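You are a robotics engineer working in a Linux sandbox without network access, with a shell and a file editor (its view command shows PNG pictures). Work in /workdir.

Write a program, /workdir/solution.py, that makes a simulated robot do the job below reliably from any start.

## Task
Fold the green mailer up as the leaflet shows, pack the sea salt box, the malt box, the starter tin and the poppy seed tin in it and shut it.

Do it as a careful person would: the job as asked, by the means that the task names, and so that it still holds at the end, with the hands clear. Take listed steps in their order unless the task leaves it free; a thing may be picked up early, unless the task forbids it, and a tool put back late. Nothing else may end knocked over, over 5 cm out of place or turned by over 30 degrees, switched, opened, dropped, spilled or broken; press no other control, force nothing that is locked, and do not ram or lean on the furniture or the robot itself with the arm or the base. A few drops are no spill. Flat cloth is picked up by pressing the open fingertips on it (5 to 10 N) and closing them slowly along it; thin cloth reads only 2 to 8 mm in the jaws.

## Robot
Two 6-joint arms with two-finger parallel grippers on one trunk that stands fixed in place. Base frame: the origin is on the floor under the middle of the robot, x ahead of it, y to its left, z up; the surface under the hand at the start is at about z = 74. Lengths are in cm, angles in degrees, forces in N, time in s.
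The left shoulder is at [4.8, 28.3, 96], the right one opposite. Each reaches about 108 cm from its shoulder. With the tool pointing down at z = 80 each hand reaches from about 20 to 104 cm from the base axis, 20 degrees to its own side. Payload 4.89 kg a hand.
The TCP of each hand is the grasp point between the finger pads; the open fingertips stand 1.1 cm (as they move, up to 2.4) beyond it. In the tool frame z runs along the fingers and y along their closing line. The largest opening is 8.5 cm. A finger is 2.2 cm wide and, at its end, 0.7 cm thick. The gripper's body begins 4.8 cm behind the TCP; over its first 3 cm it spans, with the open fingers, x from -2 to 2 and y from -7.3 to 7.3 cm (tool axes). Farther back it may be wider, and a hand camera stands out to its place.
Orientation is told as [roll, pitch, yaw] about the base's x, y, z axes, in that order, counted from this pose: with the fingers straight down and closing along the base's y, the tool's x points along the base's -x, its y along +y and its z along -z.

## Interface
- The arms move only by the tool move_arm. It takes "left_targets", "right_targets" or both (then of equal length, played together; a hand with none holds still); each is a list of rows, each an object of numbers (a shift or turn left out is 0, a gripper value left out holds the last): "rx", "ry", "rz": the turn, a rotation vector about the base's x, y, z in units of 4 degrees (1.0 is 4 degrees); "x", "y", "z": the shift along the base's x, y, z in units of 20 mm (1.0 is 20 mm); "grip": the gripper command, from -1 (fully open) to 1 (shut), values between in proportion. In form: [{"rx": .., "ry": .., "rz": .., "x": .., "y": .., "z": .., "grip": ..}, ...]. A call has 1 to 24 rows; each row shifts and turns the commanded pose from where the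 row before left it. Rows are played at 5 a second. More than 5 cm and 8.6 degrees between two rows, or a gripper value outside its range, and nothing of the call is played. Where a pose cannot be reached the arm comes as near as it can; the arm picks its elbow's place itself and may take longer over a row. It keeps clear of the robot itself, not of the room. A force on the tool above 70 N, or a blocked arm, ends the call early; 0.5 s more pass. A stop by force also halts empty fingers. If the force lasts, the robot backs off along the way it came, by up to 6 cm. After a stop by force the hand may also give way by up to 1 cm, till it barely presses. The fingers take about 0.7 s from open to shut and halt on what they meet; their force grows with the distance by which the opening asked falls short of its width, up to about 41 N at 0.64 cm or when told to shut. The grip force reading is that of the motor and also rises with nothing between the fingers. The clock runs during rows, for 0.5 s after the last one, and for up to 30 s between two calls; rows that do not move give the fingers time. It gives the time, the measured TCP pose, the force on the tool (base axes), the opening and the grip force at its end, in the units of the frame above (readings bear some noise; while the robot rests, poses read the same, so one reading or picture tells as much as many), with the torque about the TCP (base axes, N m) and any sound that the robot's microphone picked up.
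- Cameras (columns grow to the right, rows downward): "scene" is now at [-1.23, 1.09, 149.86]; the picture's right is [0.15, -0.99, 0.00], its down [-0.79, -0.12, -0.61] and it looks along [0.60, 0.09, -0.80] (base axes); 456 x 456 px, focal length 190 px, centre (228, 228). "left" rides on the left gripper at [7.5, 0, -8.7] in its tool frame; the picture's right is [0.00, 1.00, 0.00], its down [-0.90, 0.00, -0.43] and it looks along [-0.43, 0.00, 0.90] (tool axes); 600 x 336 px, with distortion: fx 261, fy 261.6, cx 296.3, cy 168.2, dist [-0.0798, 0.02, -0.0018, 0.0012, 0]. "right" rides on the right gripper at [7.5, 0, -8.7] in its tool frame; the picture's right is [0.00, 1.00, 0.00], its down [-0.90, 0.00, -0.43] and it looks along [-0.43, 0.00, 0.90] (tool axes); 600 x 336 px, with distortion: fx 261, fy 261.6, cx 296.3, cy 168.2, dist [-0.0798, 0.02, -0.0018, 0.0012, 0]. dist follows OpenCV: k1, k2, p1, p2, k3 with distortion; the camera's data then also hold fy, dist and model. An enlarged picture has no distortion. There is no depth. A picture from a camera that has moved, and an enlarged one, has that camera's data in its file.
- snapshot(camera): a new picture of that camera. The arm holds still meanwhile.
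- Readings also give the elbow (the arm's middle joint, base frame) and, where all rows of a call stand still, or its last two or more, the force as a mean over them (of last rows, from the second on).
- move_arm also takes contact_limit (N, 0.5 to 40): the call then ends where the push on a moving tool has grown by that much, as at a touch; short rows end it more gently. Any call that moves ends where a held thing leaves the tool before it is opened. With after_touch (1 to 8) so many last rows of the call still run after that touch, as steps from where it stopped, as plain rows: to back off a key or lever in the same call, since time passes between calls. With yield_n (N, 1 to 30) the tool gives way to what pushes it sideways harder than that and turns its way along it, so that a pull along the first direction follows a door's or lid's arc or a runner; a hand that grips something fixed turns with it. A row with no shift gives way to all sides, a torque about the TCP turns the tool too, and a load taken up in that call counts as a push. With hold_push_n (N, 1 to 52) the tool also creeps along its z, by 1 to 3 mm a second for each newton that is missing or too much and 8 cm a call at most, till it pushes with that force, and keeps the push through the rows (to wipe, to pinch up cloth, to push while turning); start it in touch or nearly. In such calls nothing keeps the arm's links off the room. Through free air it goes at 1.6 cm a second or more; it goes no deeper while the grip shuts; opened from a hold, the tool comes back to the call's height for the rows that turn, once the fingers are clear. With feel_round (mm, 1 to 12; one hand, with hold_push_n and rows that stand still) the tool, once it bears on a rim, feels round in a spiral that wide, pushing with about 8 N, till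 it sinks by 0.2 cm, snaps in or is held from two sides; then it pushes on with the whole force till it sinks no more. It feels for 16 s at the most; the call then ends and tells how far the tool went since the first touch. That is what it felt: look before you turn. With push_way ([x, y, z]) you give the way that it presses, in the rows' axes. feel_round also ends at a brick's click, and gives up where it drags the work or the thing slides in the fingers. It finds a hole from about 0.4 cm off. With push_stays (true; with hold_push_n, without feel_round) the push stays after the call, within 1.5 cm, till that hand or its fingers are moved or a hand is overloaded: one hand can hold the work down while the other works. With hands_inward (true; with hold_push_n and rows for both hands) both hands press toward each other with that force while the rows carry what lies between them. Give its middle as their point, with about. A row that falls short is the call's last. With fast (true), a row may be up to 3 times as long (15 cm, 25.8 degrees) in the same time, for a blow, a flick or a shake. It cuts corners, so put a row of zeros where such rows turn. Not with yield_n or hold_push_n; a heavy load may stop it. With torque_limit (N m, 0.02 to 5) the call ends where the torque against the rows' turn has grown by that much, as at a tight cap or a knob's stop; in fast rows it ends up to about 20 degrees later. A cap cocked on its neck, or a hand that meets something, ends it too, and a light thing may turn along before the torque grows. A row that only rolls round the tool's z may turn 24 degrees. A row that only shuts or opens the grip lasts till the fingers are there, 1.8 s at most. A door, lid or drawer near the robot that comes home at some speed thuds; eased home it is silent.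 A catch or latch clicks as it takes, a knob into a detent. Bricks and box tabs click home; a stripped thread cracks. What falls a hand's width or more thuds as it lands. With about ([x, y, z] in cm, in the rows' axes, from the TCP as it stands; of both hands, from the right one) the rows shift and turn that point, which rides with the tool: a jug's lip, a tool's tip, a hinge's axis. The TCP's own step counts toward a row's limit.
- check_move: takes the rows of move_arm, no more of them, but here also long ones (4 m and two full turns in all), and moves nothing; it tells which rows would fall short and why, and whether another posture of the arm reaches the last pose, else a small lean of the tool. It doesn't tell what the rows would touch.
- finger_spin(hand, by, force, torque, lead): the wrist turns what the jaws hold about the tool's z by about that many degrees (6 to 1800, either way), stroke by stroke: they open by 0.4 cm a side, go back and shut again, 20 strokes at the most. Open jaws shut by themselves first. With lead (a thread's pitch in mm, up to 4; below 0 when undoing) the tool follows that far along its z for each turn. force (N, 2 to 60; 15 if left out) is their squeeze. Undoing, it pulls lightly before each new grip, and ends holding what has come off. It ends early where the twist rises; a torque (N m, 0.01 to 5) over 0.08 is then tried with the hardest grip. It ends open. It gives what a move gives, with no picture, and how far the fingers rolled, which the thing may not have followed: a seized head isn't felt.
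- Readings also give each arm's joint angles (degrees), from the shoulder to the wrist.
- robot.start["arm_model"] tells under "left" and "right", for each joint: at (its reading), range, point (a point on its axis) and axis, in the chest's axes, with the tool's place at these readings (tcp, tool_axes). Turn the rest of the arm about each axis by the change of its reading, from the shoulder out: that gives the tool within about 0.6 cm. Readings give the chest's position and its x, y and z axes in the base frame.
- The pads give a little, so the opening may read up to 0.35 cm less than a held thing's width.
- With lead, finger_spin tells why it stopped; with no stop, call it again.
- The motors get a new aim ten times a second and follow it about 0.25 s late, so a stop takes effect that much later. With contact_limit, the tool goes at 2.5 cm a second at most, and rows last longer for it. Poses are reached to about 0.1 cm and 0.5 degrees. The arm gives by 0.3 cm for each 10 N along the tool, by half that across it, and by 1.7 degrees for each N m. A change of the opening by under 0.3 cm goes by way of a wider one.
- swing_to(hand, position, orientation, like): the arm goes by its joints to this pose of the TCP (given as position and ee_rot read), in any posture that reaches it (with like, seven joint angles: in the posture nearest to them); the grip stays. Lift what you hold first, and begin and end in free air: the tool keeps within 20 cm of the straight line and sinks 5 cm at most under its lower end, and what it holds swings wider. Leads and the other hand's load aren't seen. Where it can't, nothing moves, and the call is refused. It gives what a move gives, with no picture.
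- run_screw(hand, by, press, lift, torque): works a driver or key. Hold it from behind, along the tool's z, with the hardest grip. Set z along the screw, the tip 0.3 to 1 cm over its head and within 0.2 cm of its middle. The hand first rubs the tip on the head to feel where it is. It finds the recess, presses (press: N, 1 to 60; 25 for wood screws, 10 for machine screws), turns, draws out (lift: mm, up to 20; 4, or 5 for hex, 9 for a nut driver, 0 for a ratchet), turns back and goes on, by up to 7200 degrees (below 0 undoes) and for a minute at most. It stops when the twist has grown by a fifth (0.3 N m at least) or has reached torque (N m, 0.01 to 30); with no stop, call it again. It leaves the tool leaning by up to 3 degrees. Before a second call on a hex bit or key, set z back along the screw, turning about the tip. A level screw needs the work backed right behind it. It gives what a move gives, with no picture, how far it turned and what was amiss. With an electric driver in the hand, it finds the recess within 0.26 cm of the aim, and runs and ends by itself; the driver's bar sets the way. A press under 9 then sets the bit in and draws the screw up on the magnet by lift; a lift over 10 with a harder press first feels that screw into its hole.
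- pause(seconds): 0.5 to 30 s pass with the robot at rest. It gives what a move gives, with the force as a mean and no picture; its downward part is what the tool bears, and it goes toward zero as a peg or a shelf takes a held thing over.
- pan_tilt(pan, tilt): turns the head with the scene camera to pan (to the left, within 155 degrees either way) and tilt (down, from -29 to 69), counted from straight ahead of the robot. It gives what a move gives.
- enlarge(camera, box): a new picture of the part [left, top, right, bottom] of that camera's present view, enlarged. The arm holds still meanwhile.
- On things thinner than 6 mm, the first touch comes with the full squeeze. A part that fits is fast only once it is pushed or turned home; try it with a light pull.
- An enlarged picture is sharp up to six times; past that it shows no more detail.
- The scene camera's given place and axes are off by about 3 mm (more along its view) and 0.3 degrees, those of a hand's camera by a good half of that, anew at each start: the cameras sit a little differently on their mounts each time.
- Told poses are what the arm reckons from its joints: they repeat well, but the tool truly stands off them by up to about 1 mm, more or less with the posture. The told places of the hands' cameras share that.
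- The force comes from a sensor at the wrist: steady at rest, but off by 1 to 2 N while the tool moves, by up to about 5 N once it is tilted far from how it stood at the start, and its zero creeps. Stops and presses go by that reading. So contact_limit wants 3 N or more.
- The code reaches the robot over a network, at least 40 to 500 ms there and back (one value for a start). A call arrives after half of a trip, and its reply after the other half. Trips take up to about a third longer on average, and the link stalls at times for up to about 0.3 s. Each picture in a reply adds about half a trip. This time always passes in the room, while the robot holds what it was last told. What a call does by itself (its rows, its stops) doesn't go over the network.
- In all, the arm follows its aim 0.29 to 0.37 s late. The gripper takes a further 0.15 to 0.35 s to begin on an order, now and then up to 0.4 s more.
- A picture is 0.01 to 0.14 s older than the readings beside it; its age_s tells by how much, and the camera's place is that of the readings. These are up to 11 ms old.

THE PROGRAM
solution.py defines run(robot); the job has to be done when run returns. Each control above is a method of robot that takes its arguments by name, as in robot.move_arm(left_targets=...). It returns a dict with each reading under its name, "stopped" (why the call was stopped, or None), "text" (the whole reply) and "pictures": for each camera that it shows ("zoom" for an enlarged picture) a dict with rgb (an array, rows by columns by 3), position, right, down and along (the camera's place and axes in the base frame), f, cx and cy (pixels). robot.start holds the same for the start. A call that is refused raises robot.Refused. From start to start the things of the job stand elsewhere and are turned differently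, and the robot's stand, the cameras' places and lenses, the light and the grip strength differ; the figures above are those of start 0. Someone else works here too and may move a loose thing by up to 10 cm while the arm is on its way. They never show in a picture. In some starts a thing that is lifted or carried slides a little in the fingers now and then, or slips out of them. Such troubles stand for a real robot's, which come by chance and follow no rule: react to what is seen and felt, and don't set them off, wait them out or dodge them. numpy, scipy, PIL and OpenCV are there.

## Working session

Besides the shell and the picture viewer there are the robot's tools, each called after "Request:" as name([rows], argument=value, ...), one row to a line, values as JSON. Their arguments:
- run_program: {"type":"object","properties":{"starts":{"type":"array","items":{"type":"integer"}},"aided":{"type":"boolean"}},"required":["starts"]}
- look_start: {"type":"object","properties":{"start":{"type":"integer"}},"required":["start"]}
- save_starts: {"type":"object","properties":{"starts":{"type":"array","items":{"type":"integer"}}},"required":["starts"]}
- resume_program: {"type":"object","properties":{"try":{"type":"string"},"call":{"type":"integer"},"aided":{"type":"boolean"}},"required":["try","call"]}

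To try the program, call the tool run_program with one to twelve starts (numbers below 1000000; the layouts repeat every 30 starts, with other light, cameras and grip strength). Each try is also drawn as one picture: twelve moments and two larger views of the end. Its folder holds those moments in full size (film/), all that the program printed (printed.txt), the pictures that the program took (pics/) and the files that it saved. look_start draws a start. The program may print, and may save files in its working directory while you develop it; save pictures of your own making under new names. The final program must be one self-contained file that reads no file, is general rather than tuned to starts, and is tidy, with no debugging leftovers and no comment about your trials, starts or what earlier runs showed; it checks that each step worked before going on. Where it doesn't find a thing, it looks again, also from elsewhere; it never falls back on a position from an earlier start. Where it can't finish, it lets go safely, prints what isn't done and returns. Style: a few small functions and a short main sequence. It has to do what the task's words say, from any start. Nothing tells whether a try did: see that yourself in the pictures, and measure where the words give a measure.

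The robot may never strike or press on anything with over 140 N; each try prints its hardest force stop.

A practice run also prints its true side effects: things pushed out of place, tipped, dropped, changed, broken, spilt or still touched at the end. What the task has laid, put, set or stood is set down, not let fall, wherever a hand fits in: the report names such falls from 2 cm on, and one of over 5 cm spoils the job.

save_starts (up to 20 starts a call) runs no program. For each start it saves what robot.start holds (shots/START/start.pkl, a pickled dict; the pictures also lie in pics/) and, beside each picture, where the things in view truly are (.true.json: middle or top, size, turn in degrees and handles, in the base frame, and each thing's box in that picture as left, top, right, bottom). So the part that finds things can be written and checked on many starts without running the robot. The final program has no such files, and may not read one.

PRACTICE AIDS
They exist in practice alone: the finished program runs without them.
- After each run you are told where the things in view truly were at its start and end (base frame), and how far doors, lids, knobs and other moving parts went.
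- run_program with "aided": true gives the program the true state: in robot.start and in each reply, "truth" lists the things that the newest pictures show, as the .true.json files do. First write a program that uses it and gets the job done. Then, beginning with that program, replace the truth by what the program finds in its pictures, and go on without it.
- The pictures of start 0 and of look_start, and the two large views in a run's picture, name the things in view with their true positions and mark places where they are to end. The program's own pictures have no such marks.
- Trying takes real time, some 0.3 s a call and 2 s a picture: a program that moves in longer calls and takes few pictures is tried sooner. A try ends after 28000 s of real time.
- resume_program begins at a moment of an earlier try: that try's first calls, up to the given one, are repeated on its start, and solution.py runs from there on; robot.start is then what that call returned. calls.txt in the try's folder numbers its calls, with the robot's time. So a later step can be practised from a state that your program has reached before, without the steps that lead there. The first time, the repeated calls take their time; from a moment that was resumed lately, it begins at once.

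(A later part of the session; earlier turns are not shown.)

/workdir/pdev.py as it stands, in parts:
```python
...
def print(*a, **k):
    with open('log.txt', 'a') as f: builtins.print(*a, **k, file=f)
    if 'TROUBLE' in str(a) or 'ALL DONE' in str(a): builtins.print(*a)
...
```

View /workdir/runs/136_start2000/film.png

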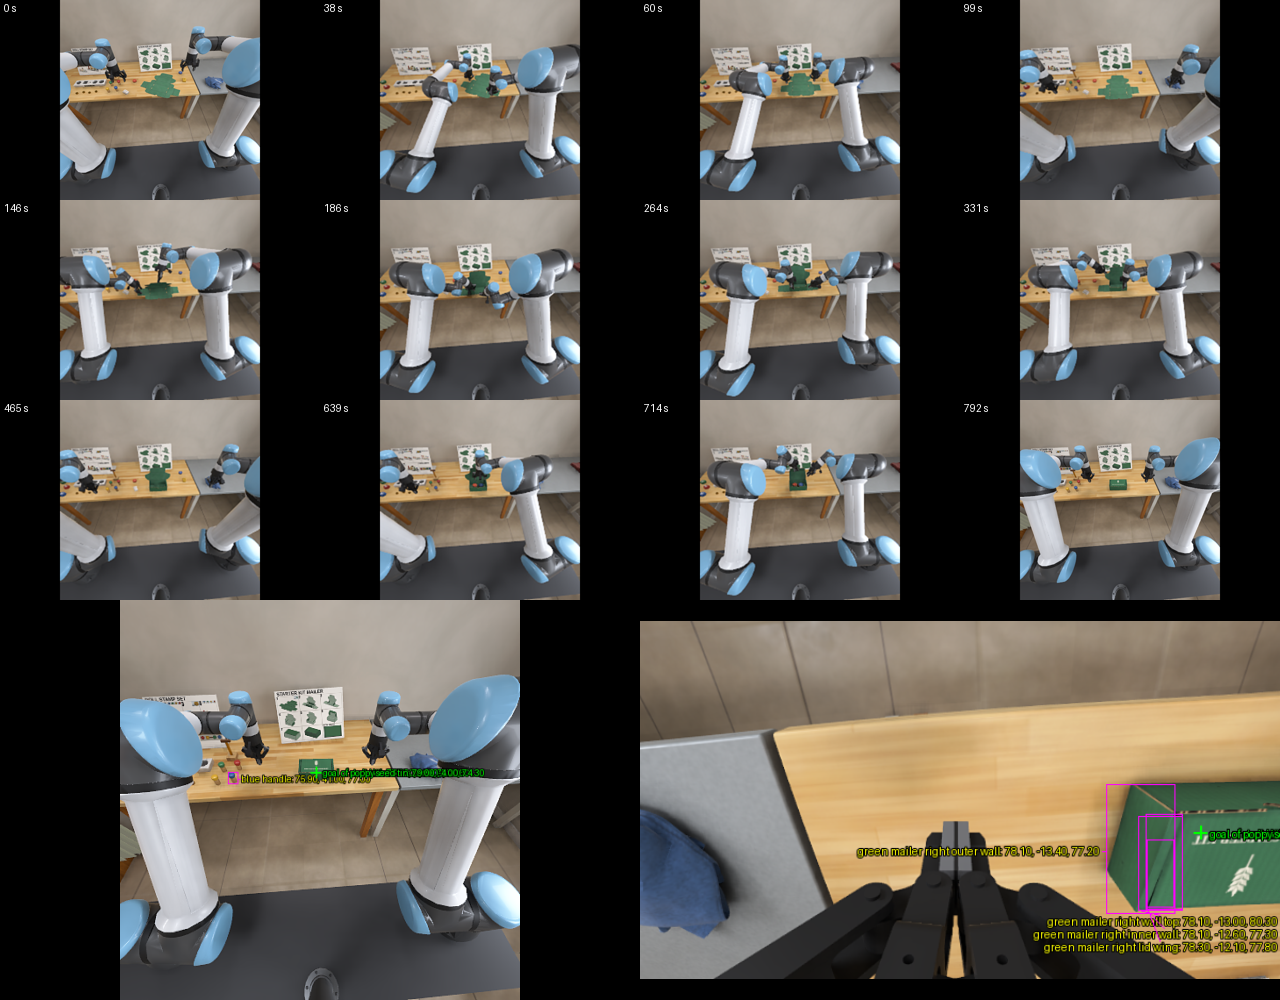

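```bash
cd /workdir; python3 - <<'E'
import glob
for d in sorted(glob.glob('/workdir/runs/13[56]_*')):
    calls=[l.split()[3] for l in open(d+'/calls.txt')]
    out=[]
    for i,c in enumerate(calls):
        if c=='snapshot' and i>0:
            k=0
            while i+1+k<len(calls) and calls[i+1+k]=='move_arm': k+=1
            out.append('%d:%d'%(i+1,k))
    print(d.split('/')[-1],' '.join(out))
E
sed -n 208,232p runs/136_start2000/calls.txt | tr '\n' ';'; echo; python3 -m py_compile solution.py && wc -l solution.py; grep -n "open(\|import " solution.py
```

```text
135_start849 6:2 9:1 19:0 23:7 186:0 190:3 203:2 214:0 218:3 231:2 242:0 246:3 259:2 270:0 274:3 287:2 336:2 346:2
135_start856 6:2 9:1 24:0 30:7 182:0 186:3 199:2 210:0 214:3 227:2 238:0 242:3 255:2 266:0 270:3 283:2 330:2 340:2
135_start863 6:2 9:1 19:0 23:7 189:0 193:3 206:2 217:0 221:3 234:2 245:0 249:3 262:2 273:0 277:3 290:2 337:2 347:2
135_start870 6:2 9:1 19:0 23:7 176:0 180:3 193:2 204:0 208:3 221:2 232:0 236:3 249:2 260:0 264:3 277:2 324:2 334:2
135_start877 6:2 9:1 20:0 25:7 39:0 43:7 209:0 213:3 226:2 237:0 241:3 254:2 265:0 269:3 282:2 293:0 297:3 310:2 357:2 367:2
135_start884 6:2 9:1 20:0 24:7 176:0 180:3 193:2 204:0 208:3 221:2 232:0 236:3 249:2 260:0 264:3 277:2 325:2 335:2
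135_start891 6:2 9:1 19:0 23:7 189:0 193:3 206:2 218:0 222:3 235:2 246:0 250:3 263:2 274:0 278:3 291:2 338:2 348:2
135_start898 6:2 9:1 19:0 23:7 50:0 54:7 194:0 198:3 211:2 222:0 226:3 239:2 250:0 254:3 267:2 278:0 282:3 295:2 342:2 352:2
135_start905 6:2 9:1 19:0 23:7 37:0 41:7 193:0 197:3 210:2 221:0 225:3 238:2 249:0 253:3 266:2 277:0 281:3 294:2 341:2 351:2
135_start912 6:2 9:1 20:0 24:7 190:0 194:3 207:2 218:0 222:3 235:2 246:0 250:3 263:2 303:0 335:8 350:0 354:3 367:2 414:2 424:2
135_start919 6:2 9:1 157:0 161:3 174:2 185:0 189:3 202:2 213:0 217:3 230:2 241:0 245:0 249:3 262:2 309:2 319:2
135_start926 6:2 9:1 19:0 23:7 186:0 190:3 203:2 214:0 218:3 231:2 242:0 246:3 259:2 270:0 274:3 287:2 336:2 346:2
136_start2000 6:2 9:1 182:0 186:3 195:2 198:2 208:0 212:0 216:9 232:0 236:3 249:2 260:0 264:3 277:2 288:0 292:3 305:2 321:0 331:3 344:2 391:2 401:2
136_start2007 6:2 9:1 19:0 23:7 243:0 247:3 260:2 271:0 275:3 288:2 299:0 303:3 316:2 327:0 331:3 344:2 391:2 401:2
136_start933 6:2 9:1 19:0 23:7 226:0 230:3 243:2 255:0 259:3 272:2 283:0 287:3 300:2 311:0 315:3 328:2 376:2 386:2
136_start940 6:2 9:1 201:0 205:3 218:2 229:0 233:3 246:2 257:0 261:3 274:2 285:0 289:3 302:2 349:2 359:2
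136_start947 6:2 9:1 173:0 177:3 190:2 202:0 206:3 219:2 230:0 234:3 247:2 258:0 262:0 266:3 279:2 326:2 336:2
136_start954 6:2 9:1 20:0 24:7 259:0 263:3 276:2 287:0 291:3 304:2 315:0 319:3 332:2 343:0 347:3 360:2 407:2 417:2
136_start961 6:2 9:1 171:0 175:3 188:2 200:0 204:3 217:2 228:0 232:3 245:2 256:0 260:3 273:2 320:2 330:2
136_start968 6:2 9:1 19:0 23:7 215:0 219:3 232:2 243:0 247:3 260:2 271:0 275:3 288:2 299:0 303:3 316:2 363:2 373:2
136_start975 6:2 9:1 45:0 49:0 53:0 57:7 196:0 200:3 213:2 224:0 228:3 241:2 252:0 256:3 269:2 286:0 296:3 309:2 356:2 366:2
136_start982 6:2 9:1 20:0 24:7 187:0 191:3 204:2 216:0 220:3 233:2 244:0 248:3 261:2 272:0 276:3 289:2 337:2 347:2
136_start989 6:2 9:1 45:0 49:7 188:0 192:3 205:2 217:0 221:0 225:0 230:3 243:2 254:0 258:3 271:2 282:0 286:3 299:2 346:2 356:2
136_start996 6:2 9:1 20:0 24:0 28:1 37:0 41:7 211:0 215:3 228:2 240:0 244:3 257:2 268:0 272:3 285:2 296:0 300:3 313:2 361:2 371:2
208 430.6 s snapshot;209 431.0 s check_move;210 432.3 s move_arm;211 433.5 s move_arm;212 433.7 s snapshot;213 434.1 s check_move;214 435.3 s move_arm;215 436.6 s move_arm;216 436.8 s snapshot;217 441.4 s move_arm;218 443.8 s move_arm;219 449.6 s move_arm;220 451.5 s move_arm;221 454.2 s move_arm;222 456.1 s move_arm;223 457.6 s move_arm;224 462.7 s move_arm;225 465.1 s move_arm;226 465.3 s enlarge;227 465.7 s enlarge;228 466.0 s enlarge;229 466.4 s check_move;230 471.1 s move_arm;231 472.4 s move_arm;232 472.5 s snapshot;
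1563 solution.py
12:import re
13:from contextlib import suppress
14:from itertools import chain, zip_longest
16:import cv2
17:import numpy as np
18:from scipy.spatial.transform import Rotation
1221:def sprung_open(job, side):
1231:        if job.clicks < 2 and not sprung_open(job, side):
1248:        if sprung_open(job, side):
```

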